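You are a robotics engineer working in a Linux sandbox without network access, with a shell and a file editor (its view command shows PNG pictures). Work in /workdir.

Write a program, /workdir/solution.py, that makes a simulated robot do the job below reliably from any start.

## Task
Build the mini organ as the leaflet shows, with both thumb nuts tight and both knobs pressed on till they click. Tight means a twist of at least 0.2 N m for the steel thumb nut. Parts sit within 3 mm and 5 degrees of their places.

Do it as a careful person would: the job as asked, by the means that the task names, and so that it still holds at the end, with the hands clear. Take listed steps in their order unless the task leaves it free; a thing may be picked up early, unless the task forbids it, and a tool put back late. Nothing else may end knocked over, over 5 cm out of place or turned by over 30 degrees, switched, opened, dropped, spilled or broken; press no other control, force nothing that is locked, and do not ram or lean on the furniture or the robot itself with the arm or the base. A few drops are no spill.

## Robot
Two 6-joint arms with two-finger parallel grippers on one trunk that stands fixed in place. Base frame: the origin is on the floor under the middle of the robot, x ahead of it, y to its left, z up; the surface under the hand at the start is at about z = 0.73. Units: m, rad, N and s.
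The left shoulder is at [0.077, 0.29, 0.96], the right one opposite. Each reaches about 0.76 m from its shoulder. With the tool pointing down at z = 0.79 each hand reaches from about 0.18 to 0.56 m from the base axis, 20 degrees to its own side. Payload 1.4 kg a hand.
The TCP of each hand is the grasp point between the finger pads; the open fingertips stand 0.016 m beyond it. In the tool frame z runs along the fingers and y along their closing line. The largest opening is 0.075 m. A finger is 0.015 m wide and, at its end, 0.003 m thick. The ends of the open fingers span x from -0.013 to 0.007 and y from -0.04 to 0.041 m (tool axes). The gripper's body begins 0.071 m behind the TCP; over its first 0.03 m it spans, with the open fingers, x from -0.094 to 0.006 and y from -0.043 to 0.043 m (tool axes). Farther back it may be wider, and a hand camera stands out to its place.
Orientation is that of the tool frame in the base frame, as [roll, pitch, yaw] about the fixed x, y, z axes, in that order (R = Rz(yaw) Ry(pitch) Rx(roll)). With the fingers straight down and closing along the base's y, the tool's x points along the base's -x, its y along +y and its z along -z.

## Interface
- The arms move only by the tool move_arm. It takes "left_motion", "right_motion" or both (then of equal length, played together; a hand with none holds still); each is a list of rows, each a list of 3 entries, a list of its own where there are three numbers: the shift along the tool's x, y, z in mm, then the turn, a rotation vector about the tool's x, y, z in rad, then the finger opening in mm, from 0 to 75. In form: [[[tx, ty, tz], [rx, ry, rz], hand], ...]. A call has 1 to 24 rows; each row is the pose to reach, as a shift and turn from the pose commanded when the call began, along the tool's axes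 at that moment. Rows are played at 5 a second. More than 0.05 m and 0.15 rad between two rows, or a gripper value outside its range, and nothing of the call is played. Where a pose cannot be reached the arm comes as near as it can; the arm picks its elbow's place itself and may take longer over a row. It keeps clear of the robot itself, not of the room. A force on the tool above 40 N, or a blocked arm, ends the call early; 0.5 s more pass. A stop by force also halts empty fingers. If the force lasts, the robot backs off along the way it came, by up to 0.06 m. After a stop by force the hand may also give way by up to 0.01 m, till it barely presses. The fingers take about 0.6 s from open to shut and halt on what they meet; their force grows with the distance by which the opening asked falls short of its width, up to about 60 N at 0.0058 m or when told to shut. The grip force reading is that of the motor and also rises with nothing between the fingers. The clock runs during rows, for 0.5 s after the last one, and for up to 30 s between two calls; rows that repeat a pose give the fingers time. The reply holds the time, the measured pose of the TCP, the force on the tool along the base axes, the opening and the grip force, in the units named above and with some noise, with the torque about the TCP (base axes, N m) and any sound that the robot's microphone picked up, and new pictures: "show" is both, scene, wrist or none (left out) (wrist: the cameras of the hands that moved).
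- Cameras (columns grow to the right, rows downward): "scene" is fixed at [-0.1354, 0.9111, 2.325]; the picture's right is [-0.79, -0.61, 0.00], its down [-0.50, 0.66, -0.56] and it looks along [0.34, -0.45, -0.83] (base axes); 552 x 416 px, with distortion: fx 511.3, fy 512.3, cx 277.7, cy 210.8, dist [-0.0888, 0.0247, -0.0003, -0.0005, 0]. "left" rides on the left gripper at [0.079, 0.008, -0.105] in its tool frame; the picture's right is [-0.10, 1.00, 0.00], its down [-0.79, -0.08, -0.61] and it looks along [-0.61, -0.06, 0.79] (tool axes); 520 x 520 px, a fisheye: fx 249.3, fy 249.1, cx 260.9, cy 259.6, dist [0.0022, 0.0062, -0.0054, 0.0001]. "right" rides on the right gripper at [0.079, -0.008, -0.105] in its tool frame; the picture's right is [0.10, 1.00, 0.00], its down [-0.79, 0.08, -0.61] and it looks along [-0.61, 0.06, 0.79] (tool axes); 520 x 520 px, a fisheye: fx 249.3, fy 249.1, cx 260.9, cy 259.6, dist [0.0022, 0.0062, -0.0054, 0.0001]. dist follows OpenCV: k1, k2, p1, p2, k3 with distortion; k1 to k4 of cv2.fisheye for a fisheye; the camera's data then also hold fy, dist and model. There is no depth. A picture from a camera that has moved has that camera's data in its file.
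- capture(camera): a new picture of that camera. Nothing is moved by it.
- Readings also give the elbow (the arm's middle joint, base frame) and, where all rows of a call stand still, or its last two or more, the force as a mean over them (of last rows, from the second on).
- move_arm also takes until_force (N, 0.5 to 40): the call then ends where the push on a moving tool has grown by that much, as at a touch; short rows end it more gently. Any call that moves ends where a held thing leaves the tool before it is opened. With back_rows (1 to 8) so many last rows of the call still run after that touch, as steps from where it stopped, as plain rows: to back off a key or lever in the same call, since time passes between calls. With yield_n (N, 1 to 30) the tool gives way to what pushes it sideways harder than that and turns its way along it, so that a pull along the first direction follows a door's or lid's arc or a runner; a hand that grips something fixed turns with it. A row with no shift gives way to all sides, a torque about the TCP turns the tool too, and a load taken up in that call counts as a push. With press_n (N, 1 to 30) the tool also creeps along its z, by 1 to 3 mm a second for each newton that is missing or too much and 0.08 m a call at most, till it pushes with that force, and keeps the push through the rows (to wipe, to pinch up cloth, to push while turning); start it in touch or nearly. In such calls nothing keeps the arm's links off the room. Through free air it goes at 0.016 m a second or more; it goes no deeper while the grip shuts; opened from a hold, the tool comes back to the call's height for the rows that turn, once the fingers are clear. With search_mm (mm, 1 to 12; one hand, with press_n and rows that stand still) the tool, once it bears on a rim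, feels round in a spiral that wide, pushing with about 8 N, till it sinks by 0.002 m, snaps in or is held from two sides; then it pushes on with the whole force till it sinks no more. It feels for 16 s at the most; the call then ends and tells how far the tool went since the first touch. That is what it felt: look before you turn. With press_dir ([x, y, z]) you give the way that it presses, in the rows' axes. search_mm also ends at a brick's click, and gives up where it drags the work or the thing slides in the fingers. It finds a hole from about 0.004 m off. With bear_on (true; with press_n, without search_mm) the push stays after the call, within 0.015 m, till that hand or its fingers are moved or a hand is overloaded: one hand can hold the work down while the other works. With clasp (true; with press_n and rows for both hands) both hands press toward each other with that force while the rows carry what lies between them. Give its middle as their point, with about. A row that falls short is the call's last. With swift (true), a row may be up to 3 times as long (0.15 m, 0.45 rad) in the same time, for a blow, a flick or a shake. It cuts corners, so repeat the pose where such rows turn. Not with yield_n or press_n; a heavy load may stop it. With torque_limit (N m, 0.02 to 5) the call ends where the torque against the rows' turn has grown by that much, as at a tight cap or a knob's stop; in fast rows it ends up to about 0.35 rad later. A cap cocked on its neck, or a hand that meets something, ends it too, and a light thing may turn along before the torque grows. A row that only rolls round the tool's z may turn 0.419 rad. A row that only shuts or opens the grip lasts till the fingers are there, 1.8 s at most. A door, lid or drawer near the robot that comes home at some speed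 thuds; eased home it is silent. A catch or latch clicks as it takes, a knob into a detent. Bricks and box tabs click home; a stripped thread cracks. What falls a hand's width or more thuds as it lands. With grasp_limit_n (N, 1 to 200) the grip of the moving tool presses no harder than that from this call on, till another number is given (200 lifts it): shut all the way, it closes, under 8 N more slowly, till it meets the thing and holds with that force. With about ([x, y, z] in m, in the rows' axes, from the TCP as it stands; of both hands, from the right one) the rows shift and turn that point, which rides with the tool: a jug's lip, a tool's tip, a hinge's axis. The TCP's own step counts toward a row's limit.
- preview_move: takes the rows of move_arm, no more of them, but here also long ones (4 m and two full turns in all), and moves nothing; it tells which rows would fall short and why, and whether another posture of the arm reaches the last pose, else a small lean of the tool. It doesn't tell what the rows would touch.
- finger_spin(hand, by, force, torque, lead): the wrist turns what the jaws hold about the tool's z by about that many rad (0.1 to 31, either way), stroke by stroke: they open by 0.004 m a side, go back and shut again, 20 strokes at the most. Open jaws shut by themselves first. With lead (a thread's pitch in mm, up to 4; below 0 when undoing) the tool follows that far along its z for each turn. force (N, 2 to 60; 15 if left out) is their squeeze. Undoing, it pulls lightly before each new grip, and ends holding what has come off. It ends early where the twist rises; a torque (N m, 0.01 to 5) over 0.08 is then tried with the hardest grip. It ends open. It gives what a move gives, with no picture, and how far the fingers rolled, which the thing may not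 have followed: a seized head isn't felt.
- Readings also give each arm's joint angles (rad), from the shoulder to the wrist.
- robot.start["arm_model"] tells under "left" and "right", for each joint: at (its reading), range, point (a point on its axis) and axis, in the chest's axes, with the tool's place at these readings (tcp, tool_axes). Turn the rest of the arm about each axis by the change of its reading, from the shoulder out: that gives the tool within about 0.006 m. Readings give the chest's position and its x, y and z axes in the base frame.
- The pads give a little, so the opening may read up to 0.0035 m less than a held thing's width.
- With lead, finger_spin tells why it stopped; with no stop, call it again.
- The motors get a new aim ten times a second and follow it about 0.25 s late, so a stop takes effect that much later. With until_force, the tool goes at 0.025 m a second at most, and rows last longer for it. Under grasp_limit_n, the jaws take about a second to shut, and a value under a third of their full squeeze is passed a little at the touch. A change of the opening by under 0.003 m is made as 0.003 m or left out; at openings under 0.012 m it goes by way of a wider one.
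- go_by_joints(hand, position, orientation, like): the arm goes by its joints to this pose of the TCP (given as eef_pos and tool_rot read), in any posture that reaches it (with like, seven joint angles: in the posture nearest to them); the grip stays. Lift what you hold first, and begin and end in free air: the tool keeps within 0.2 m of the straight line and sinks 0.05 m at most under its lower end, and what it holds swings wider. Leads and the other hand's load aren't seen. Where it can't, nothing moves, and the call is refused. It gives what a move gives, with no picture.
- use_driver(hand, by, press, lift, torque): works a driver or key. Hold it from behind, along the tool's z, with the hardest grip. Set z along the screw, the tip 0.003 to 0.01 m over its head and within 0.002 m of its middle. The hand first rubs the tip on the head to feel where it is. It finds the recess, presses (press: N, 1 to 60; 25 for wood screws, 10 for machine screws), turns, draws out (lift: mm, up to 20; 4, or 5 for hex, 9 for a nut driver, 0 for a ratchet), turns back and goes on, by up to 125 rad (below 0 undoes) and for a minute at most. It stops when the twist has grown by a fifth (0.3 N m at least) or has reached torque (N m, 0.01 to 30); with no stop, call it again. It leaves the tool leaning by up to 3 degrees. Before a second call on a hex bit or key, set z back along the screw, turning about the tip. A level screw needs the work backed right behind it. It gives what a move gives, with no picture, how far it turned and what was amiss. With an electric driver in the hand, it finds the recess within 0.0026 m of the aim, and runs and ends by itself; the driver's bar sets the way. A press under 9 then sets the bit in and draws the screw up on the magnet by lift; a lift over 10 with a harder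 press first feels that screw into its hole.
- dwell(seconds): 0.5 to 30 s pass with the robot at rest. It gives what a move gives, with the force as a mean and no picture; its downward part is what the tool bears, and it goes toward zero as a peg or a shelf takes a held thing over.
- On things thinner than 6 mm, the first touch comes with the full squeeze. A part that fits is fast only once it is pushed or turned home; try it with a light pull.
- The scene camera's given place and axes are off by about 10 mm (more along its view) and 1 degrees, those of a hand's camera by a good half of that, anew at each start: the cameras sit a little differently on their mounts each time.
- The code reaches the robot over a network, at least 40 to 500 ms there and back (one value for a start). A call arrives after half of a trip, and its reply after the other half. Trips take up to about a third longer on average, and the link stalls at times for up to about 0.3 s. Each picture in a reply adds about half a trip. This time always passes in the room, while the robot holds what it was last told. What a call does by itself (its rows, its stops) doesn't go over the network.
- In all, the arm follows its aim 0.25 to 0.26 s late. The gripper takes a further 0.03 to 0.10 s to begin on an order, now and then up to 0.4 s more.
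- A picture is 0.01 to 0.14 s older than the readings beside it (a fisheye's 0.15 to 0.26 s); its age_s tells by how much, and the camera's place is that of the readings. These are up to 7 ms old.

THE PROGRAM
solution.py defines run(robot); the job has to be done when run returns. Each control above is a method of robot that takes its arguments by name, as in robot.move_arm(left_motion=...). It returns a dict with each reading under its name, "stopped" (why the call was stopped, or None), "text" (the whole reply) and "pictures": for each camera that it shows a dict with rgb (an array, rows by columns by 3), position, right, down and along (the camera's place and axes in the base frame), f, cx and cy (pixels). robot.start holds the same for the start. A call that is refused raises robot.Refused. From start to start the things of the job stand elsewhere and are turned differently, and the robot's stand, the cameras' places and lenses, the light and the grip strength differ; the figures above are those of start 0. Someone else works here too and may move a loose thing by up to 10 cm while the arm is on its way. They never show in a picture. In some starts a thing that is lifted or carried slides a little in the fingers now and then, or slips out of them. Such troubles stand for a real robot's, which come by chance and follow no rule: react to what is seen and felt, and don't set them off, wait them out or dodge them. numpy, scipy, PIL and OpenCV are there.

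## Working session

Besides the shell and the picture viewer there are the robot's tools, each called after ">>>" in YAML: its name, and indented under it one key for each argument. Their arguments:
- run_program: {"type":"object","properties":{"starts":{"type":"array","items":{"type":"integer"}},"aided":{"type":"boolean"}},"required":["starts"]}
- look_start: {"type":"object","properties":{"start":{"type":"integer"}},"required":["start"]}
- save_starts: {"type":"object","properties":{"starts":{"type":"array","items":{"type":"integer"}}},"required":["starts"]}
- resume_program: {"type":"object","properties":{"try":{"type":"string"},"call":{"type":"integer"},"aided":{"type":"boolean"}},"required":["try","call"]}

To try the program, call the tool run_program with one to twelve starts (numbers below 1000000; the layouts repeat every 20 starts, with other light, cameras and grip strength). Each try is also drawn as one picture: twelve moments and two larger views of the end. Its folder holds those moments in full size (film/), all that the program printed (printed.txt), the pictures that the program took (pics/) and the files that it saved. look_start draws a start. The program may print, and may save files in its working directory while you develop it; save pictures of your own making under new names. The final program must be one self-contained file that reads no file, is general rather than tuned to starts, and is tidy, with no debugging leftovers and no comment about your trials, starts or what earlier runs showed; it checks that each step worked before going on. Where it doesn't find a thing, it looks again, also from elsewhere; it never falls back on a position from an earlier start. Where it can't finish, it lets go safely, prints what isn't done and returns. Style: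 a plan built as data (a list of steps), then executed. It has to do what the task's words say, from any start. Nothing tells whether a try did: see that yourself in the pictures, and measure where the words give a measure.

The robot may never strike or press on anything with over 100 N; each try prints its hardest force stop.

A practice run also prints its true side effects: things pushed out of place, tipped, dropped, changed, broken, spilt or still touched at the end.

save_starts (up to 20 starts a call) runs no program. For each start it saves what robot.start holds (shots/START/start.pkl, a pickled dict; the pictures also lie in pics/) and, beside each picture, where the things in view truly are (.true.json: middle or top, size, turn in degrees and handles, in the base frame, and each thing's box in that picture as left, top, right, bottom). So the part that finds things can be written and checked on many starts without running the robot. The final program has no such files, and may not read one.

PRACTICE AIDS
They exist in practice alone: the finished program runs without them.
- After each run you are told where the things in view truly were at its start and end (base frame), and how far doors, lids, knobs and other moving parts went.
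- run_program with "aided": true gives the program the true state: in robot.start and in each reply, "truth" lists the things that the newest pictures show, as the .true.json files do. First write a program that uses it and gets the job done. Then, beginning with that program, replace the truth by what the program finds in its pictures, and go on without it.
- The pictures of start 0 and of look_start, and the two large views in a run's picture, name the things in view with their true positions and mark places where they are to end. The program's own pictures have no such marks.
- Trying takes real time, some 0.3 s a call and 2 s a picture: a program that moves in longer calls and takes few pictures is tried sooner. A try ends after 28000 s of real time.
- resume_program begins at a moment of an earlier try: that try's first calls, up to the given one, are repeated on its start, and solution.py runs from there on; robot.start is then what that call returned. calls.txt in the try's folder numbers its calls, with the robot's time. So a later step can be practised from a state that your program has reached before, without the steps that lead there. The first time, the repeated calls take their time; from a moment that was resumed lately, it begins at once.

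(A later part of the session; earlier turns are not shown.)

```bash
cd /workdir; cat src/50_*
```

```text
# ---------------------------------------------------------------- the scene

class Mat:
    """The outline of the mat, gathered from all pictures."""

    CELL = 4.

    def __init__(self):
        self.cells = np.dstack(np.meshgrid(np.arange(0, 900, self.CELL), np.arange(-800, 800, self.CELL), MAT_TOP))
        self.votes = np.zeros(self.cells.shape[:2])
        self.frame, self.half = shift(z=MAT_TOP), np.full(2, 1000.)

    def add(self, view, camera):
        points = apply(inverse(camera), self.cells)
        pixels = view.project(points)
        vote = view.read(view.chances['mat'], pixels) - view.read(view.chances['table'] + 0.2 * view.chances['pale'], pixels)
        steepness = (camera[2, 3] - MAT_TOP) / np.linalg.norm(points, axis=2)
        self.votes += (vote - 0.1) * view.holds(pixels) * (steepness - 0.45).clip(0) / (points ** 2).sum(2)
        solid = cv2.morphologyEx((self.votes > 0).astype(np.uint8), cv2.MORPH_OPEN, np.ones((3, 3), np.uint8))
        count, labels, stats, _ = cv2.connectedComponentsWithStats(solid)
        large = 1 + np.flatnonzero(stats[1:, cv2.CC_STAT_AREA] > 400)
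        if len(large):
            middle, size, angle = cv2.minAreaRect(self.cells[np.isin(labels, large), :2].astype(np.float32))
            self.frame, self.half = flat(*middle, MAT_TOP, angle * DEG), np.array(size) / 2

    def inside(self, points):
        """How far the points lie inside the outline."""
        return (self.half - abs(apply(inverse(self.frame), points)[..., :2])).min(-1)

    def floor(self, points):
        return MAT_TOP - MAT_THICKNESS * (self.inside(points) < -2)

    def outward(self, point):
        """The direction from the point to the nearest edge."""
        local = apply(inverse(self.frame), point)[:2]
        axis = np.argmin(self.half - abs(local))
        return self.frame[:3, axis] * np.sign(local[axis])

    def supports(self, shape, frame):
        """Whether a thing can lie so: against the mat's edge, or level on the table, which goes on behind the mat."""
        middle = apply(frame, shape.middle)
        if abs(frame[2, :3]).max() < np.cos(4 * DEG):
            return self.inside(apply(frame, shape.corners)).max() > -6
        return self.inside(middle) > -33 or self.outward(middle)[0] > 0.7

    def tour(self):
        """Places to look at, first along the edges at the sides, then along the others, then between them."""
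        places = apply(self.frame, list(itertools.product(*(np.linspace(-h, h, 1 + round(h / 85)) for h in self.half - 25), [0])))
        return sorted(places, key=lambda place: (-round(abs(place[1] - self.frame[1, 3]) / (1.7 * self.half.max())),
                                                 self.inside(place) > 50, place[1] < 0))


class Scene:
    """The things that have been found, kept up to date from the pictures."""

    FLAT = spread((4, 4, 0.3), (0.3, 0.3, 4))

    def __init__(self, belief):
        self.belief, self.mat, self.things = belief, Mat(), []
        self.last_loss = None

    @property
    def case(self):
        return next((thing for thing in self.things if thing.kind == 'case'), None)

    def loose(self, kind=None):
        return [thing for thing in self.things if not thing.parent and thing.kind != 'case' and kind in (None, thing.kind)]

    def missing(self):
        """The patches of the kinds of which fewer have been found than the job has."""
        found = Counter(thing.kind for thing in self.things)
        return [patch for patch in PATCHES[1:] if sum(found[kind] - PARTS[kind] for kind in patch.kinds) < 0]

    def forget(self, thing):
        self.last_loss = thing.pose[:3, 3]
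        self.things.remove(thing)
        self.belief.dismiss(thing)

    def restings(self, kind, frame, roll):
        """The ways in which a thing may lie near a level frame, rolled about its length: (pose, its deviations)."""
        shape, place = SHAPES[kind], frame[:3, 3]
        along = np.eye(3)[0 if kind.endswith('key') else 1]
        inside = 99 if kind == 'case' else self.mat.inside(place)
        edge = np.cross(UP, self.mat.outward(place))

        def lowered(axes, floor):
            middle = axes @ shape.middle
            return pose((place[0] - middle[0], place[1] - middle[1], floor - (shape.corners @ axes[2]).min()), axes)

        for flip in (0,) if kind in ('case', 'strip', 'board', *ROUND) else (0, np.pi):
            axes = frame[:3, :3] @ rot(flip * UP) @ rot(along * roll * DEG)
            if inside > -6:
                yield lowered(axes, MAT_TOP), self.FLAT * ((2.5, 2.5, 1, 1, 1, 1) if kind == 'case' else 1)
            for angle in np.array([0, 5, 25, 45] if inside < 8 else []) * DEG:
                tipped = lowered(rot(edge * angle) @ axes, MAT_TOP - MAT_THICKNESS)
                points = apply(tipped, shape.points)
                overlap = self.mat.inside(points[points[:, 2] < MAT_TOP]).max()
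                if angle == 0 and overlap < 6:
                    yield tipped, self.FLAT
                elif angle > 0 and abs(overlap) < 4 + 3 / angle and kind in ROUND:
                    yield tipped, spread(3, (10, 10, 1))
                elif angle > 0 and abs(overlap) < 4 + 3 / angle and abs(tipped[2, :3] @ along) < 0.2:
                    yield tipped, spread(3, 3 + 6 * along)


Sighting = namedtuple('Sighting', 'score kind resting deviations match')


class Look:
    """All that is learnt from one picture."""

    NOISE = np.diag(spread(0.2, 0.1) ** 2)

    def __init__(self, scene, hand, picture):
        self.scene, self.belief, self.hand, self.view = scene, scene.belief, hand, View(picture, hand.balance)
        self.fingers = finger_shape(round(hand.gap), hand.side)
        self.matches, self.found = {}, set()

    def covers(self, but):
        back = inverse(self.hand.camera)
        return [(self.fingers, inverse(self.hand.mount))] + [
            (thing.shape, back @ thing.pose) for thing in self.scene.things if thing is not but]

    def noise(self, thing):
        """The covariance of a match's own error. A small round thing tells little about its distance and its tilt."""
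        if thing.kind not in ROUND:
            return self.NOISE
        top = shift(z=12)
        sight = unit((inverse(thing.pose @ top) @ self.hand.camera)[:3, 3])
        return self.NOISE + carrier(top) @ block_diag(5 ** 2 * np.outer(sight, sight), (4 * DEG) ** 2 * np.eye(3)) @ carrier(top).T

    def match(self, shape, frame, sway, noise, covers):
        link = carrier(inverse(frame)) @ (sway - self.hand.camera_sway())
        doubt = link @ self.belief.doubt @ link.T + noise
        if shape is SHAPES['case']:
            doubt = 2 * doubt + np.diag(doubt.diagonal())
        return Match(self.view, shape, inverse(self.hand.camera) @ frame, doubt, covers).fit(), link

    def follow_fingers(self):
        match, link = self.match(self.fingers, self.hand.pose, self.hand.sway(), np.diag(spread(0.5, 0.5) ** 2), [])
        if match.edges > 0.45 and match.paint > 0.75 and match.clear > 0.6:
            self.belief.learn(link, match, np.diag(spread(0.7, 0.7) ** 2))
            self.hand.finger_views += 1

    @staticmethod
    def believable(kind, match):
        edges, paint = {'black key': (0.35, 0.55), 'board': (0.42, 0.35), 'case': (0.45, 0.45), 'nut': (0.55, 0.35)}.get(kind, (0.5, 0.5))
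        return match.visible and match.edges > edges and match.paint > paint and match.surprise < 5

    def follow(self, thing, slips=(spread((5, 5, 0.3), (0.3, 0.3, 4)),)):
        """Looks for a thing where it is expected, then as if it had slipped. None if it is out of sight."""
        covers, noise = self.covers(thing), self.noise(thing)
        least = 0.15 if self.scene.case in (thing, thing.parent) else 0.3
        for slip in (np.zeros(6), *slips):
            match, link = self.match(thing.shape, thing.pose, thing.sway(), noise + np.diag(slip ** 2), covers)
            if not slip.any() and (not match.visible or match.shown < least):
                return None
            self.matches.setdefault(thing, match)
            if self.believable(thing.kind, match) and (match.shown > 1.5 * least or not slip.any()):
                self.belief.loosen(thing, 3 * slip)
                self.belief.learn(link, match, noise)
                self.matches[thing] = match
                self.found.add(thing)
                return True
        return False

    def follow_all(self, target):
        """Follows the case, the target and what is held or lies near, and forgets the things that are plainly gone."""
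        eye, case = self.hand.camera[:3, 3], self.scene.case
        if case:
            self.follow(case)
        for thing in self.scene.things:
            if thing.parent is self.hand and thing is not case:
                self.belief.loosen(thing, spread((0.15, 0.15, 0.6), 0.3) if thing.kind in ROUND else spread(0.5, 0.5))
                self.follow(thing, (spread((1.5, 1.5, 3), 3), spread(5, 8)))
            elif thing.parent is case and thing.kind == 'cover' and thing is not target:
                self.follow(thing, (spread(0.5, 0.3),))
        for thing in sorted(self.scene.loose(), key=lambda thing: length(thing.pose[:3, 3] - eye)):
            sight = eye - thing.pose[:3, 3]
            if thing is target or length(sight) < 420 and unit(sight)[2] > 0.5:
                found = self.follow(thing)
                if found:
                    self.reconsider(thing)
                elif found is False and self.matches[thing].shown > 0.8 and self.matches[thing].detail > 0.6 * thing.best_view:
                    self.scene.forget(thing)
        if target and target.parent is case:
            self.follow(target, (spread(3, 3),))

    def sighting(self, kind, resting, deviations, covers):
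        """How well a thing that lies so explains the picture, or None if it is not convincing."""
        match = self.match(SHAPES[kind], resting, 0, np.diag(deviations ** 2), covers)[0]
        if not self.believable(kind, match) or match.clear < 0.6:
            return None
        on_mat = kind == 'case' or self.scene.mat.inside(resting[:3, 3]) > 0
        if not on_mat and kind.endswith('key') and match.ends < 0.35 or kind == 'nut' and match.holes < 0.3:
            return None
        if not on_mat and not self.scene.mat.supports(SHAPES[kind], self.hand.camera @ match.pose):
            return None
        score = match.score - 0.07 * lean(resting)
        return Sighting(score, kind, resting, deviations, match) if score > (1.28 if on_mat and kind == 'black key' else 1.45) else None

    def identify(self, kinds, frames, but=None):
        """The best of all kinds and ways to lie at the frames, if there is one."""
        covers, found = self.covers(but), []
        for roll in (0, 90, -90) if kinds[0].endswith('key') else (0,):
            found += filter(None, (self.sighting(kind, resting, deviations, covers)
                                   for kind in kinds for frame in frames for resting, deviations in self.scene.restings(kind, frame, roll)
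                                   if roll or unit(self.hand.camera[:3, 3] - resting[:3, 3]) @ resting[:3, 2] > 0.4))
            if any(sighting.score > 1.65 and lean(sighting.resting) < 1 for sighting in found):
                break
        return max(found, key=lambda sighting: sighting.score, default=None)

    def unexplained(self):
        """A mask of the pixels that show neither the fingers nor a thing already found."""
        mask = np.zeros(self.view.grey.shape, np.float32)
        cv2.circle(mask, (round(self.view.lens['cx']), round(self.view.lens['cy'])), PICTURE_RIM, 1, -1)
        for shape, frame in self.covers(None):
            points = apply(frame, shape.points)
            pixels = self.view.project(points).round().astype(np.int32)
            for number in np.unique(shape.owner[points[:, 2] > 0]):
                outline = cv2.convexHull(pixels[(shape.owner == number) & (points[:, 2] > 0)])
                cv2.fillConvexPoly(mask, outline, 0)
        return cv2.erode(mask, np.ones((3, 3), np.uint8))

    def patches(self, patch):
        """Level frames at which a patch of a paint lies, the likeliest first."""
        free = self.unexplained()
        _, paint, heights, xs, ys, margin, ground = patch
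        cell, size = 2., 400
        corner = self.hand.camera[:2, 3] + 80 * self.hand.camera[:2, 2] - cell * size / 2
        cells = np.dstack(np.meshgrid(*(corner[:, None] + cell * np.arange(size)), MAT_TOP)).astype(np.float32)
        tables = [cv2.resize(self.view.project(apply(inverse(self.hand.camera), cells[2::5, 2::5] + height * UP)), (size, size))
                  for height in heights]
        seen = np.min([self.view.read(free, pixels) for pixels in tables], axis=0)
        seen *= unit(self.hand.camera[:3, 3] - cells)[..., 2] > 0.55
        painted = np.min([self.view.read(self.view.chances[paint], pixels) for pixels in tables], axis=0) * seen
        half = np.array([np.ptp(xs), np.ptp(ys)]) / 2
        stride = int(np.clip(half.min() / 8, 1, 4))
        spots = np.argwhere(cv2.blur(painted, (int(half.min()) * 2 - 3,) * 2)[::stride, ::stride] > 0.25) * stride
        spots = spots[self.scene.mat.inside(cells[tuple(spots.T)]) > -110].reshape(-1, 2)
        if not len(spots):
            return
        filled = np.array(list(itertools.product(*(np.linspace(-h, h, int(np.clip(h / 5, 3, 14))) for h in half))))
        rim = np.array([p for p in itertools.product(*(np.linspace(-h, h, int(np.clip(h / 8, 3, 10))) for h in half + margin))
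                        if (abs(np.array(p)) > half + margin - 0.1).sum() == 1])
        yaws = np.arange(0, np.pi, max(5 * DEG, 8 / half.max()))
        ends = abs(rim[:, half.argmax()]) > half.max()

        def mean_at(image, points, yaw):
            steps = np.round(points @ rot(yaw * UP)[:2, :2].T / cell).astype(int) @ (1, size)
            return image.take(steps[:, None] + spots @ (size, 1), mode='clip').mean(0)

        guessed = painted + 0.3 * (1 - seen)
        scores = np.array([mean_at(guessed, filled, yaw) - 0.8 * mean_at(painted, rim[~ends], yaw)
                           - 0.2 * mean_at(painted, rim[ends], yaw) for yaw in yaws])
        yaws, scores, places = yaws[scores.argmax(0)], scores.max(0), cells[tuple(spots.T)]
        for _ in range(25):
            best = scores.argmax()
            if scores[best] < (0.3 if paint == 'green' else 0.45):
                return
            frame = flat(*places[best], yaws[best])
            around = self.view.project(apply(inverse(self.hand.camera) @ frame, np.c_[rim, np.full(len(rim), heights[-1])]))[None]
            open_to_view = self.view.read(free, around)
            if (self.view.read(self.view.chances['ground'], around) * open_to_view).sum() >= ground * open_to_view.sum():
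                yield frame
            scores[(abs(apply(inverse(frame), places)[:, :2]) < half + margin + 3).all(1)] = 0

    def gaps_in_border(self):
        """The middles and lengths of the stretches where something unknown hides the table next to the mat."""
        mat, free = self.scene.mat, self.unexplained()
        for side in range(4):
            edge = mat.frame @ turn(z=side * np.pi / 2) @ shift(y=mat.half[1 - side % 2])
            along = np.arange(-mat.half[side % 2] - 8, mat.half[side % 2] + 9, 2.)
            points = apply(edge, np.outer(along, (1, 0, 0)) + (0, 5, -2))
            pixels = self.view.project(apply(inverse(self.hand.camera), points))[None]
            seen = (self.view.read(free, pixels)[0] > 0.5) & (unit(self.hand.camera[:3, 3] - points)[:, 2] > 0.6)
            hidden = seen & (self.view.read(self.view.chances['grey'], pixels)[0] > 0.4)
            for first, last in np.flatnonzero(np.diff(np.r_[0, hidden, 0])).reshape(-1, 2):
                yield edge @ shift(along[first:last].mean()), 2. * (last - first)

    def discover(self, patches):
        """Adds the things that the picture shows and that are not yet known."""
        for patch in patches:
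            for frame in self.patches(patch):
                self.consider(patch.kinds, [frame])
        for frame, extent in list(self.gaps_in_border()):
            for patch in patches:
                if patch.paint in ('pale', 'black') and abs(extent - np.ptp(patch.xs) - 12) < 0.3 * np.ptp(patch.xs) + 11:
                    self.consider(patch.kinds, [frame @ shift(y=out) for out in (3, 12, 21)])

    def discover_case(self):
        for frame in itertools.islice(self.patches(PATCHES[0]), 1):
            frames = [frame @ turn(z=yaw * DEG) @ shift(-np.mean(PATCHES[0].xs)) for yaw in range(0, 360, 15)]
            self.consider(('case',), frames)

    def consider(self, kinds, frames):
        sighting = self.identify(kinds, frames)
        if sighting and sighting.match.shown > (0.5 if kinds == ('case',) else 0.7) and self.has_room(sighting):
            self.adopt(sighting)

    def has_room(self, sighting):
        points = apply(self.hand.camera @ sighting.match.pose, SHAPES[sighting.kind].points)
        return all((thing.shape.bounds.distance(apply(inverse(thing.pose), points)) < 0.5).mean() < 0.2 for thing in self.scene.things)

    def adopt(self, sighting):
        free = np.where(sighting.deviations > spread(1, 1), spread(100, 30), sighting.deviations)
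        thing = Thing(self.belief, sighting.kind, sighting.resting, free)
        self.scene.things.append(thing)
        self.belief.learn(carrier(inverse(thing.pose)) @ (thing.sway() - self.hand.camera_sway()), sighting.match, self.NOISE)
        self.matches[thing] = sighting.match
        thing.best_view = sighting.match.detail

    def reconsider(self, thing):
        """Decides anew what a thing is and which way round it lies, if this is the best view of it so far."""
        match = self.matches[thing]
        if match.detail > 1.15 * thing.best_view and match.shown > 0.85:
            thing.best_view = match.detail
            level = flat(*apply(thing.pose, thing.shape.middle)[:2], MAT_TOP, heading(thing.pose))
            sighting = self.identify(next(patch.kinds for patch in PATCHES if thing.kind in patch.kinds), [level], thing)
            if sighting and (sighting.kind != thing.kind or length(offset(thing.pose, sighting.resting)[3:]) > 1):
                self.scene.forget(thing)
                self.found.discard(thing)
                self.adopt(sighting)
```

```bash
cd /workdir; cat src/60_* src/70_*
```

```text
# ---------------------------------------------------------------- moving an arm

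WIDE_OPEN = 75.
TRAVEL_HEIGHT = MAT_TOP + 122
CHEST_FRONT, CHEST_TOP = 150., 840.


class Stuck(Exception):
    """Something that was tried has not worked."""


class Arm(Hand):
    """A hand that can be moved. Goals are true poses of the tool; commands are what the robot is told.

    Each joint rests short of its command by a droop that changes slowly, by its friction and by what it pushes.
    """

    FRICTION = np.array([2.6, 5.9, 3., 2.5, 2., 2.8]) / 1000
    STIFFNESS = np.array([80, 80, 80, 10, 10, 10]) * 1000.
    MOST_ROWS = 22
    CORNERS = np.array([*itertools.product((-95, 7), (-48, 48), (-60, -150), [1]), (0, 30, 16, 1), (0, -30, 16, 1)])

    def __init__(self, robot, belief, name):
        super().__init__(belief, robot.start, name)
        self.robot, self.reply, self.sounds = robot, robot.start, ''
        self.command, self.opening = self.reading, WIDE_OPEN
        self.droop, self.trail = np.zeros(6), np.zeros(6)

    def strain(self, tools):
        """How awkward each of a stack of tool poses is; endless where it cannot be taken."""
        tools = np.reshape(tools, (-1, 4, 4))
        joints = self.chain.solve(shift(*-self.errors[:3]) @ tools) - self.joint_errors(self.chain.home)
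        spare = np.minimum(joints - self.chain.limits[:, 0], self.chain.limits[:, 1] - joints).min(1) - 0.04
        bent = joints[:, 2] - 0.61
        corners = tools @ np.c_[self.mount[:, 3], self.CORNERS.T]
        off_chest = np.hypot((corners[:, 0] - CHEST_FRONT).clip(0), (corners[:, 2] - CHEST_TOP).clip(0))
        own_side = tools[:, 1, 3] * self.side + 220
        margins = np.array([spare / 0.15, bent / 0.4, (off_chest[:, 0] - 36) / 25, (off_chest.min(1) - 16) / 25, own_side / 100])
        return np.where((margins > 0).all(0), 3 * ((1 - margins).clip(0) ** 2).sum(0), np.inf)

    def joints_for(self, tool):
        """The joint readings at which the tool truly has a pose."""
        reading = tool @ inverse(self.pose) @ self.reading
        for _ in range(4):
            reading = reading @ inverse(self.corrected(reading, self.chain.solve(reading)[0])) @ tool
        return self.chain.solve(reading)[0]

    def trailing(self, trail, change):
        """How far friction keeps the joints behind their command, once that has changed by so much."""
        full = self.FRICTION * np.sign(change)
        return full + (trail - full) * np.exp(-abs(change) / (1.5 * self.FRICTION))

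    def yielding(self, joints, push):
        """How far the joints give while the fingertips push with a force."""
        tool, points, axes = self.chain.forward(joints)
        return np.cross(axes, apply(tool, (0, 0, FINGER_TIP - 5)) - points) @ push / self.STIFFNESS

    def take_reply(self, reply):
        """Takes in the readings, and tells whether the call ran to its end."""
        self.reply = reply
        self.sounds += str(reply.get('heard', ''))
        self.take_readings(reply)
        if reply['stopped'] or 'as far as' in reply['text']:
            self.command, self.trail, self.reply = self.reading, np.zeros(6), dict(reply, pictures={})
            return False
        return True

    def play(self, commands, touching=False, **options):
        """Sends one call of rows. Unless the hand may touch something, the droop is learnt from it."""
        steps = [offset(self.command, command) for command in commands]
        told = self.chain.solve([self.command] + commands)
        rows = [[step[:3].tolist(), step[3:].tolist(), float(self.opening)] for step in steps]
        reply = self.robot.move_arm(**{self.name + '_motion': rows}, **options)
        self.command = pose(commands[-1][:3, 3], rot(rotvec(commands[-1])))
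        if not self.take_reply(reply):
            return False
        for change in np.diff(told, axis=0):
            self.trail = self.trailing(self.trail, change)
        if not touching:
            surplus = told[-1] - self.chain.solve(self.reading)[0] - self.trail - self.droop
            self.droop = (self.droop + min(0.4 + length(told[-1] - told[0]), 0.8) * surplus).clip(-0.04, 0.04)
        return True

    def legs(self, start, end, pace):
        """Eased rows from one command to another, in pieces that fit into a call."""
        first, last = self.chain.solve([start, end])
        wrist = apply(inverse(self.chain.tool), self.chain.centre)
        errors = [offset(self.chain.forward(joints)[0], frame) for joints, frame in ((first, start), (last, end))]

        def between(share):
            frame = nudged(self.chain.forward(first + share * (last - first))[0], errors[0] + share * (errors[1] - errors[0]))
            straight = start + share * (end - start)
            return shift(*apply(straight - frame, wrist)[:2], (straight - frame)[2, 3]) @ frame

        swing = 8 * max(length(offset(between(n / 8), between((n + 1) / 8))[3:]) for n in range(8))
        needed = np.pi / 2 * max(length((end - start)[:3, 3]) / pace, swing / 0.14)
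        count = max(needed, min(1 + 3 * np.sqrt(needed), 10))
        pieces = int(np.ceil(count / self.MOST_ROWS))
        eased = (1 - np.cos(np.linspace(0, np.pi, int(np.ceil(count / pieces)) + 1)[1:])) / 2
        return [[between((piece + share) / pieces) for share in eased] for piece in range(pieces)]

    def go(self, *tools, push=(0, 0, 0), pace=40., touching=False, **options):
        """Goes through the poses, coming to rest at each, and tells whether nothing stopped it."""
        touching = touching or any(push)
        start, trail, rows = self.command, self.trail, []
        for tool in tools:
            wanted, told = self.joints_for(tool), self.chain.solve(start)[0]
            aim, joints = wanted + self.droop + self.yielding(wanted, push), told
            for _ in range(8):
                joints = aim + self.trailing(trail, joints - told)
            end = self.chain.forward(joints.clip(*(self.chain.limits + (0.02, -0.02)).T))[0]
            for leg in self.legs(start, end, pace):
                if len(rows + leg) > self.MOST_ROWS:
                    if not self.play(rows, touching):
                        return False
                    rows = []
                rows += leg
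            start, trail = end, self.trailing(trail, joints - told)
        return self.play(rows + rows[-1:], touching, **options)

    def travel(self, tool, **options):
        """Goes to a pose by way of the free air over the table."""
        far = length((tool - self.pose)[:2, 3]) > 25 or length(offset(self.pose, tool)[3:]) > 0.2
        above = [shift(z=TRAVEL_HEIGHT - end[2, 3]) @ end for end in (self.pose, tool) if far and end[2, 3] < TRAVEL_HEIGHT - 12]
        return self.go(*above, tool, **options)

    def rise(self, **options):
        return self.go(shift(z=max(TRAVEL_HEIGHT - self.pose[2, 3], 10)) @ self.pose, **options)

    def miss(self, tool):
        """Where the fingertips are, from where a pose of the tool would have them."""
        return apply(self.pose - tool, (0, 0, FINGER_TIP))

    def set_fingers(self, opening, **options):
        self.opening = min(opening, WIDE_OPEN)
        return self.play([self.command], touching=True, **options)

    def sweep(self, tools, push=(0, 0, 0), **options):
        """Lets the fingers come to their opening, then goes through poses close to each other without a rest."""
        aims = [joints + self.droop + self.yielding(joints, push) for joints in map(self.joints_for, tools)]
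        commands = [self.chain.forward(joints)[0] for joints in aims]
        return self.play([self.command, *commands, commands[-1]], touching=True, swift=True, **options)

    @property
    def twist(self):
        """The torque with which the hand turns something clockwise, in N m."""
        return self.reply[self.name + '_wrist_torque'][2]

    def picture(self):
        """The picture that came with the last move, or else a new one."""
        if self.name not in self.reply['pictures']:
            self.play([self.command], touching=True)
            return self.robot.capture(camera=self.name)['pictures'][self.name]
        return self.reply['pictures'][self.name]

    def viewpoint(self, place, yaw):
        """A pose from which the camera looks down on a place, as nearly along the yaw as is easy."""
        options = list(itertools.product(range(-120, 241, 40), range(-20, 41, 10), range(-90, 91, 30)))
        tools = np.array([flat(*place[:2], MAT_TOP + 140 + max(pitch, 0), yaw + aside * DEG) @ shift(-back) @ pointing(0, pitch * DEG)
                          for back, pitch, aside in options])
        costs = self.strain(tools) + abs(np.array(options)) @ (1 / 100, 1 / 60, 1 / 60)
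        sights = unit(np.einsum('nji,nj->ni', (tools @ self.mount)[:, :3, :3], (*place[:2], MAT_TOP) - (tools @ self.mount)[:, :3, 3]))
        costs += 10 * (0.8 - sights[:, 2]).clip(0)
        return tools[costs.argmin()] if np.isfinite(costs.min()) else None

    def park(self):
        rest = shift(270, self.side * 400, MAT_TOP + 200) @ pointing(self.side * 0.3, 0.15)
        if length((rest - self.pose)[:3, 3]) > 30:
            self.travel(rest)


# ---------------------------------------------------------------- choosing grasps and places

# A grasp has the tool's pose in the thing's frame, the width that it spans, its cost, and how the thing
# has to lean when it is put down.
Grasp = namedtuple('Grasp', 'tool width cost rest')
Move = namedtuple('Move', 'cost thing arm grasp taken place seat')
HOVER = 70.


def holds(kind):
    """Where a thing may be taken: the fingertips' place, the width there, the tool's yaw and roll, and a cost."""
    if kind in WHITE_KEYS:
        left, right = TAIL_CUTS[kind]
        middle, width = (right - left) / 2, 22.3 - left - right
        return ([((x, middle, z), width, 0, 0, cost) for x, z, cost in ((-12, 4, 0), (-2, 4, 0.1), (-8, 9.5, 0.15), (22, 5, 0.4), (52, 4, 0.9))]
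                + [((-48, 0, 5), 22.3, 0, 0, 0.9)]
                + [((x, 0, 8), 16, 0, roll, 1) for x in (-45, 0) for roll in (90, -90)])
    return {
        'black key': [((x, 0, z), 10.3, 0, 0, cost) for x, z, cost in ((0, 17.5, 0), (-25, 17.5, 0.5), (33, 6, 0.9))],
        'strip': [((0, y, 0.8), 13.8, 90, 0, abs(y) / 80) for y in (0, 25, -25, 50, -50)],
        'board': [((0, 0, 7), 23.8, 0, 0, 0), ((0, 0, 6), 13.6, 90, 0, 0.1)],
        'cover': [((0, y, z), 58.5, 90, 0, abs(y) / 70 + z / 30) for y in (0, 23.5, -23.5, 50, -50, 80, -80) for z in (2.5, 5.2)],
        'nut': [((0, 0, 4.5), 24, yaw, 0, 0) for yaw in range(0, 180, 30)],
        'knob': [((0, 0, 4.5), 21.5, yaw, 0, 0) for yaw in range(0, 180, 30)],
        'case': [((-89, y, 14), 6, 90, 0, 0) for y in (0, 20, -20, 40, -40, 60, -60)]
        + [((x, y, 22), 23.2, 0, 0, 0.3) for x in (-78, -45, -10) for y in (106.1, -106.1)],
    }[kind]


@lru_cache(maxsize=None)
def grasps(kind):
    found = []
    for (tips, width, yaw, roll, cost), flip, pitch in itertools.product(holds(kind), (0, 180), (-20, -10, 0, 5, 10, 20, 30, 38, 45)):
        tool = shift(*tips) @ turn(x=roll * DEG) @ pointing((yaw + flip) * DEG, pitch * DEG) @ shift(z=-FINGER_TIP)
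        rest = turn(x=-0.4 * roll * DEG)
        rest = shift(z=-apply(rest, SHAPES[kind].corners)[:, 2].min()) @ rest
        raised = shift(z=0 if roll else 5 * abs(np.sin(pitch * DEG)))
        cost += abs(pitch) / 12 if kind in ROUND else abs(pitch - 4) / 70
        if all(gripper_shape(round(width + 2)).distance(apply(inverse(raised @ tool @ shift(x)), SHAPES[kind].points)).min() > 0 for x in (-2, 2)):
            found.append(Grasp(raised @ tool, width, cost, rest))
    return found


def askew(grasp, yaw, roll):
    """The tool's pose for taking a thing at a slant, which the closing fingers then straighten."""
    tips = shift(*apply(grasp.tool, (0, 0, FINGER_TIP)))
    return tips @ turn(z=yaw * DEG) @ turn(*np.cross(grasp.tool[:3, 1], UP) * roll * DEG) @ inverse(tips) @ grasp.tool


class Planner:
    """Finds the arm and the grasp that take a thing to its seat, or to a spot from which that can be done."""

    SLANTS = [(yaw, roll) for yaw in (0, 18, -18, 36, -36, 54, -54) for roll in (0, 15, -15)]
    DETOUR = 2.

    def __init__(self, scene, arms):
        self.scene, self.arms = scene, arms

    def room(self, tool, gap, bodies):
        """How far the gripper stays from some bodies, each a kind and a pose; up to 12 mm."""
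        gripper, least = gripper_shape(round(gap)), 12.
        for kind, frame in bodies:
            shape, between = OBSTACLES[kind], inverse(frame) @ tool
            if length(between[:3, 3] - shape.middle) < shape.radius + 170:
                points = apply(between, gripper.points)
                points = points[shape.bounds.distance(points) < 12]
                if len(points):
                    least = min(least, shape.distance(points).min(), gripper.distance(apply(inverse(between), shape.points)).min())
        corners = apply(tool, gripper.corners)
        return least if (corners[:, 2] > self.scene.mat.floor(corners)).all() else -1.

    def others(self, thing):
        return [(other.kind, other.pose) for other in self.scene.things if other is not thing]

    def opening(self, thing, frame, tool, width):
        """The opening that leaves the fingers most room around a thing at a pose, and that room."""
        bodies, best = self.others(thing) + [(thing.kind, frame)], (width + 6, -9.)
        for gap in sorted({min(WIDE_OPEN, width + extra) for extra in (26, 18, 12, 7)}, reverse=True):
            if best[1] < (gap - width) / 2:
                best = max(best, (gap, self.room(frame @ tool, gap, bodies)), key=lambda option: option[1])
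        return best

    def drop(self, thing, seat, grasp):
        """How far over its seat the thing has to be let go for want of room; endless if it cannot be."""
        for height in (0., 3., 6.8) if thing.kind in WHITE_KEYS else (0.,):
            if self.room(self.scene.case.pose @ shift(z=height) @ seat @ grasp.tool, grasp.width + 4, self.others(thing)) > 0:
                return height
        return np.inf

    @staticmethod
    def strain(arm, tools):
        high = tools.copy()
        high[..., 2, 3] = TRAVEL_HEIGHT
        return np.maximum(arm.strain(tools), 0.3 * arm.strain(high)).reshape(tools.shape[:-2])

    def pickups(self, thing, slants, choice=None):
        """All ways to take the thing up, as moves that lead nowhere yet."""
        options = [(grasp, askew(grasp, *slant), length(slant) / 12) for grasp in choice or grasps(thing.kind) for slant in slants]
        tools = thing.pose @ np.array([option[1] for option in options])
        strains = np.array([self.strain(arm, tools) for arm in self.arms]) + [option[2] for option in options]
        for failed in thing.failed_grasps:
            strains += 3 / (1 + (((tools - thing.pose @ failed) * (2, 2, 2, 1 / 15)) ** 2).sum((1, 2)))
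        strains[:, tools[:, 2, 2] > -0.55] = np.inf
        moves = []
        for number in np.argsort(strains.min(0) + [option[0].cost for option in options])[:70]:
            grasp, taken, _ = options[number]
            room = self.opening(thing, thing.pose, taken, grasp.width)[1] if np.isfinite(strains[:, number]).any() else 0
            if room > 1:
                moves += [Move(strain + grasp.cost + max(0, 4 / room - 0.8), thing, arm, grasp, taken, None, None)
                          for arm, strain in zip(self.arms, strains[:, number]) if np.isfinite(strain)]
        return moves

    def seatings(self, thing, seat):
        """All ways to set the thing on its seat, as moves that start nowhere yet."""
        turns = 12 if thing.kind in ROUND else 2 if thing.kind in ('strip', 'board') else 1
        seats = np.array([seat @ turn(z=2 * np.pi * number / turns) for number in range(turns)])
        tools = (self.scene.case.pose @ seats)[:, None] @ np.array([grasp.tool for grasp in grasps(thing.kind)])
        moves = []
        for arm in self.arms:
            for grasp, strains in zip(grasps(thing.kind), self.strain(arm, tools).T):
                wobble = (thing.kind == 'nut') * (180 - lean(grasp.tool) / DEG)
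                fit = lean(grasp.rest) < 0.1 and wobble < 6
                for number in np.argsort(strains)[:min(4, np.isfinite(strains).sum() * fit)]:
                    cost = 1.5 * strains[number] + 2 * grasp.cost + wobble + self.drop(thing, seats[number], grasp) / 10
                    if np.isfinite(cost):
                        moves.append(Move(cost, thing, arm, grasp, None, None, seats[number]))
                        break
        return moves

    def spots(self, thing, reserved):
        """The free places on the mat for a thing, and a cost for how tight each is."""
        mat, shape = self.scene.mat, thing.shape
        free = ((mat.inside(mat.cells) > -4) & (mat.cells[..., 0] > CHEST_FRONT + 25)).astype(np.uint8)
        for corners in [apply(frame, SHAPES[kind].corners) for kind, frame in self.others(thing)] + reserved:
            cv2.fillConvexPoly(free, cv2.convexHull(np.round((corners - mat.cells[0, 0])[:, :2] / mat.CELL).astype(np.int32)), 0)
        clear = cv2.distanceTransform(free, cv2.DIST_L2, 3) * mat.CELL
        outline = np.array(list(itertools.product(*(np.linspace(low, high, int(2 + (high - low) / 18))
                                                    for low, high in zip(shape.low[:2], shape.high[:2])), [0])))
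        stride = 6 if thing.kind in ROUND else 3
        cells = np.argwhere(clear[::stride, ::stride] > 14) * stride
        frames, costs = [], []
        for yaw in np.arange(0, 360, 30 if thing.kind in ROUND else 15) * DEG + heading(mat.frame):
            steps = np.round(apply(turn(z=yaw), outline)[:, :2] / mat.CELL).astype(int) @ (1, clear.shape[1])
            gaps = clear.take(steps[:, None] + cells @ (clear.shape[1], 1), mode='clip').min(0)
            kept = (gaps > 13) & ((gaps < 26) | (cells % 6 == 0).all(1))
            frames += [flat(*mat.cells[row, column], yaw) for row, column in cells[kept]]
            costs += list((36 - gaps[kept]).clip(0) / 12)
        return np.reshape(frames, (-1, 4, 4)), np.array(costs)

    def cheapest_at(self, moves, frames):
        """For each frame, the least cost of one of the moves with the thing lying there, and that move's number."""
        unlike = {(move.arm, *move.grasp.tool[2 if move.thing.kind in ROUND else slice(3), :3].round(2).flat, round(move.grasp.tool[1, 3] / 120)): n
                  for n, move in sorted(enumerate(moves), key=lambda item: -item[1].cost)}
        best = list(unlike.values())
        costs = np.array([moves[n].cost + self.strain(moves[n].arm, frames @ moves[n].grasp.rest @ moves[n].grasp.tool) for n in best])
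        return costs.min(0), np.array(best)[costs.argmin(0)]

    def reach_cost(self, frames):
        """How hard it is to work straight down on the studs and shafts, with the case at each of the frames."""
        total = 0
        for x, y, toll in ((STUD_X, STUD_Y, 1), (SHAFT_X, SHAFT_Y, 0.12)):
            for side in (1, -1):
                total += np.min([arm.strain(frames @ shift(x, side * y, 85) @ pointing(-0.3 * arm.side, pitch * DEG)) + pitch * toll
                                 for arm in self.arms for pitch in (0, 5, 10, 20)], axis=0).clip(0, 20)
        return total

    @staticmethod
    def swept(thing, frame):
        """The corners of the area that a thing crosses as it slides to a frame, with a margin."""
        corners = thing.shape.bounds.corners + 15 * np.sign(thing.shape.bounds.corners)
        return np.vstack([apply(thing.pose, corners), apply(frame, corners)])

    def in_the_way(self, thing, frame):
        hull = ConvexHull(self.swept(thing, frame)[:, :2]).equations
        return [other for other in self.scene.things if other is not thing and not other.parent
                and (apply(other.pose, other.shape.points)[:, :2] @ hull[:, :2].T + hull[:, 2]).max(1).min() < 0]

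    def handy_place(self):
        """Where the case is best worked on, weighing the reach against the trouble of getting it there."""
        case = self.scene.case
        steps = np.array(list(itertools.product(range(-140, 1, 10), range(-130, 131, 10))))
        frames = np.array([shift(*step) @ case.pose for step in steps])
        costs = self.reach_cost(frames) + np.linalg.norm(steps, axis=1) / 100 + steps.any(1)
        costs[[self.scene.mat.inside(apply(frame, case.shape.bounds.corners)).min() < -7 or frame[0, 3] < 335 for frame in frames]] += 99
        return min((cost + sum(0.7 + (other.kind in WHITE_KEYS) for other in self.in_the_way(case, frame)), n, frame)
                   for n, (cost, frame) in enumerate(zip(costs, frames)) if cost < costs.min() + 4)[2]

    def plan_pull(self, frame):
        """The best move that draws the case to a frame, held where the pull does not turn it; or None."""
        case = self.scene.case
        way = unit((inverse(case.pose) @ frame)[:3, 3])
        ahead = [grasp._replace(cost=grasp.cost + abs(np.cross(way, tips)[2]) / 20)
                 for grasp in grasps('case') for tips in [apply(grasp.tool, (0, 0, FINGER_TIP))] if way @ tips > 70]
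        moves = [move._replace(cost=move.cost + self.strain(move.arm, frame @ move.grasp.tool), place=frame)
                 for move in self.pickups(case, self.SLANTS[:1], ahead)]
        return min((move for move in moves if np.isfinite(move.cost)), key=lambda move: move.cost, default=None)

    def plan_rake(self, thing):
        """The best move that draws a far thing nearer with both fingertips behind it, or None."""
        middle, moves = apply(thing.pose, thing.shape.middle), []
        across = wrapped(2 * heading(thing.pose) + np.pi * thing.kind.endswith('key')) / 2
        behind = flat(*middle[:2], self.scene.mat.floor(middle) + 6, across)
        behind = behind @ shift(apply(inverse(behind) @ thing.pose, thing.shape.corners)[:, 0].max() + 20)
        for step in itertools.product(range(-200, -20, 25), (0, 25, -25, 50, -50)):
            place = shift(*step) @ thing.pose
            others = self.in_the_way(thing, place)
            if self.scene.case not in others and self.scene.mat.inside(apply(place, thing.shape.corners)).min() > 0:
                for arm, pitch in itertools.product(self.arms, (10, 20, 30, 38)):
                    tool = behind @ pointing(0, pitch * DEG) @ shift(z=-FINGER_TIP)
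                    cost = arm.strain([tool, shift(*step) @ tool]).sum() + len(others) + abs(step[1] / step[0]) * 4 + pitch / 50
                    cost += abs(length((place[:3, 3] - arm.chain.points[0])[:2]) - 400) / 15
                    if np.isfinite(cost) and self.room(tool, WIDE_OPEN, self.others(None)) > 1:
                        moves.append(Move(cost, thing, arm, None, inverse(thing.pose) @ tool, place, None))
        return min(moves, key=lambda move: move.cost, default=None)

    def plan_put(self, pickups, seatings, reserved):
        """The best of the pickups with a free spot to end at, from which the thing can be taken on; or None."""
        thing = pickups[0].thing
        frames, costs = self.spots(thing, list(reserved))
        if not len(frames):
            return None
        first, numbers = self.cheapest_at(pickups, frames)
        onward = seatings or [Move(grasp.cost, thing, arm, grasp, None, None, None) for arm in self.arms for grasp in grasps(thing.kind)]
        costs += first + self.cheapest_at(onward, frames)[0].clip(0, 12) + self.DETOUR
        costs += sum(np.linalg.norm((frames - end.pose)[:, :2, 3], axis=1) for end in (thing, self.scene.case)) / 1500
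        best = costs.argmin()
        return pickups[numbers[best]]._replace(cost=costs[best], place=frames[best]) if np.isfinite(costs[best]) else None

    def plan(self, thing, seat, reserved=(), beat=np.inf):
        """The best next move for a thing, or None. Without a seat it is only put out of the reserved areas."""
        pickups = self.pickups(thing, self.SLANTS[:1])
        if min((move.cost for move in pickups), default=9) > 2.5:
            pickups += self.pickups(thing, self.SLANTS[1:])
        seatings = [] if seat is None else self.seatings(thing, seat)
        moves = [pickup._replace(cost=pickup.cost + seating.cost, seat=seating.seat) for pickup in pickups for seating in seatings
                 if pickup.arm is seating.arm and pickup.grasp is seating.grasp]
        least = min((move.cost for move in pickups), default=np.inf) + min((move.cost for move in seatings), default=0)
        if least + self.DETOUR < min([move.cost for move in moves] + [beat]) and (seatings or seat is None):
            moves.append(self.plan_put(pickups, seatings, reserved))
        return min((move for move in moves if move and move.cost < beat), key=lambda move: move.cost, default=None)
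```

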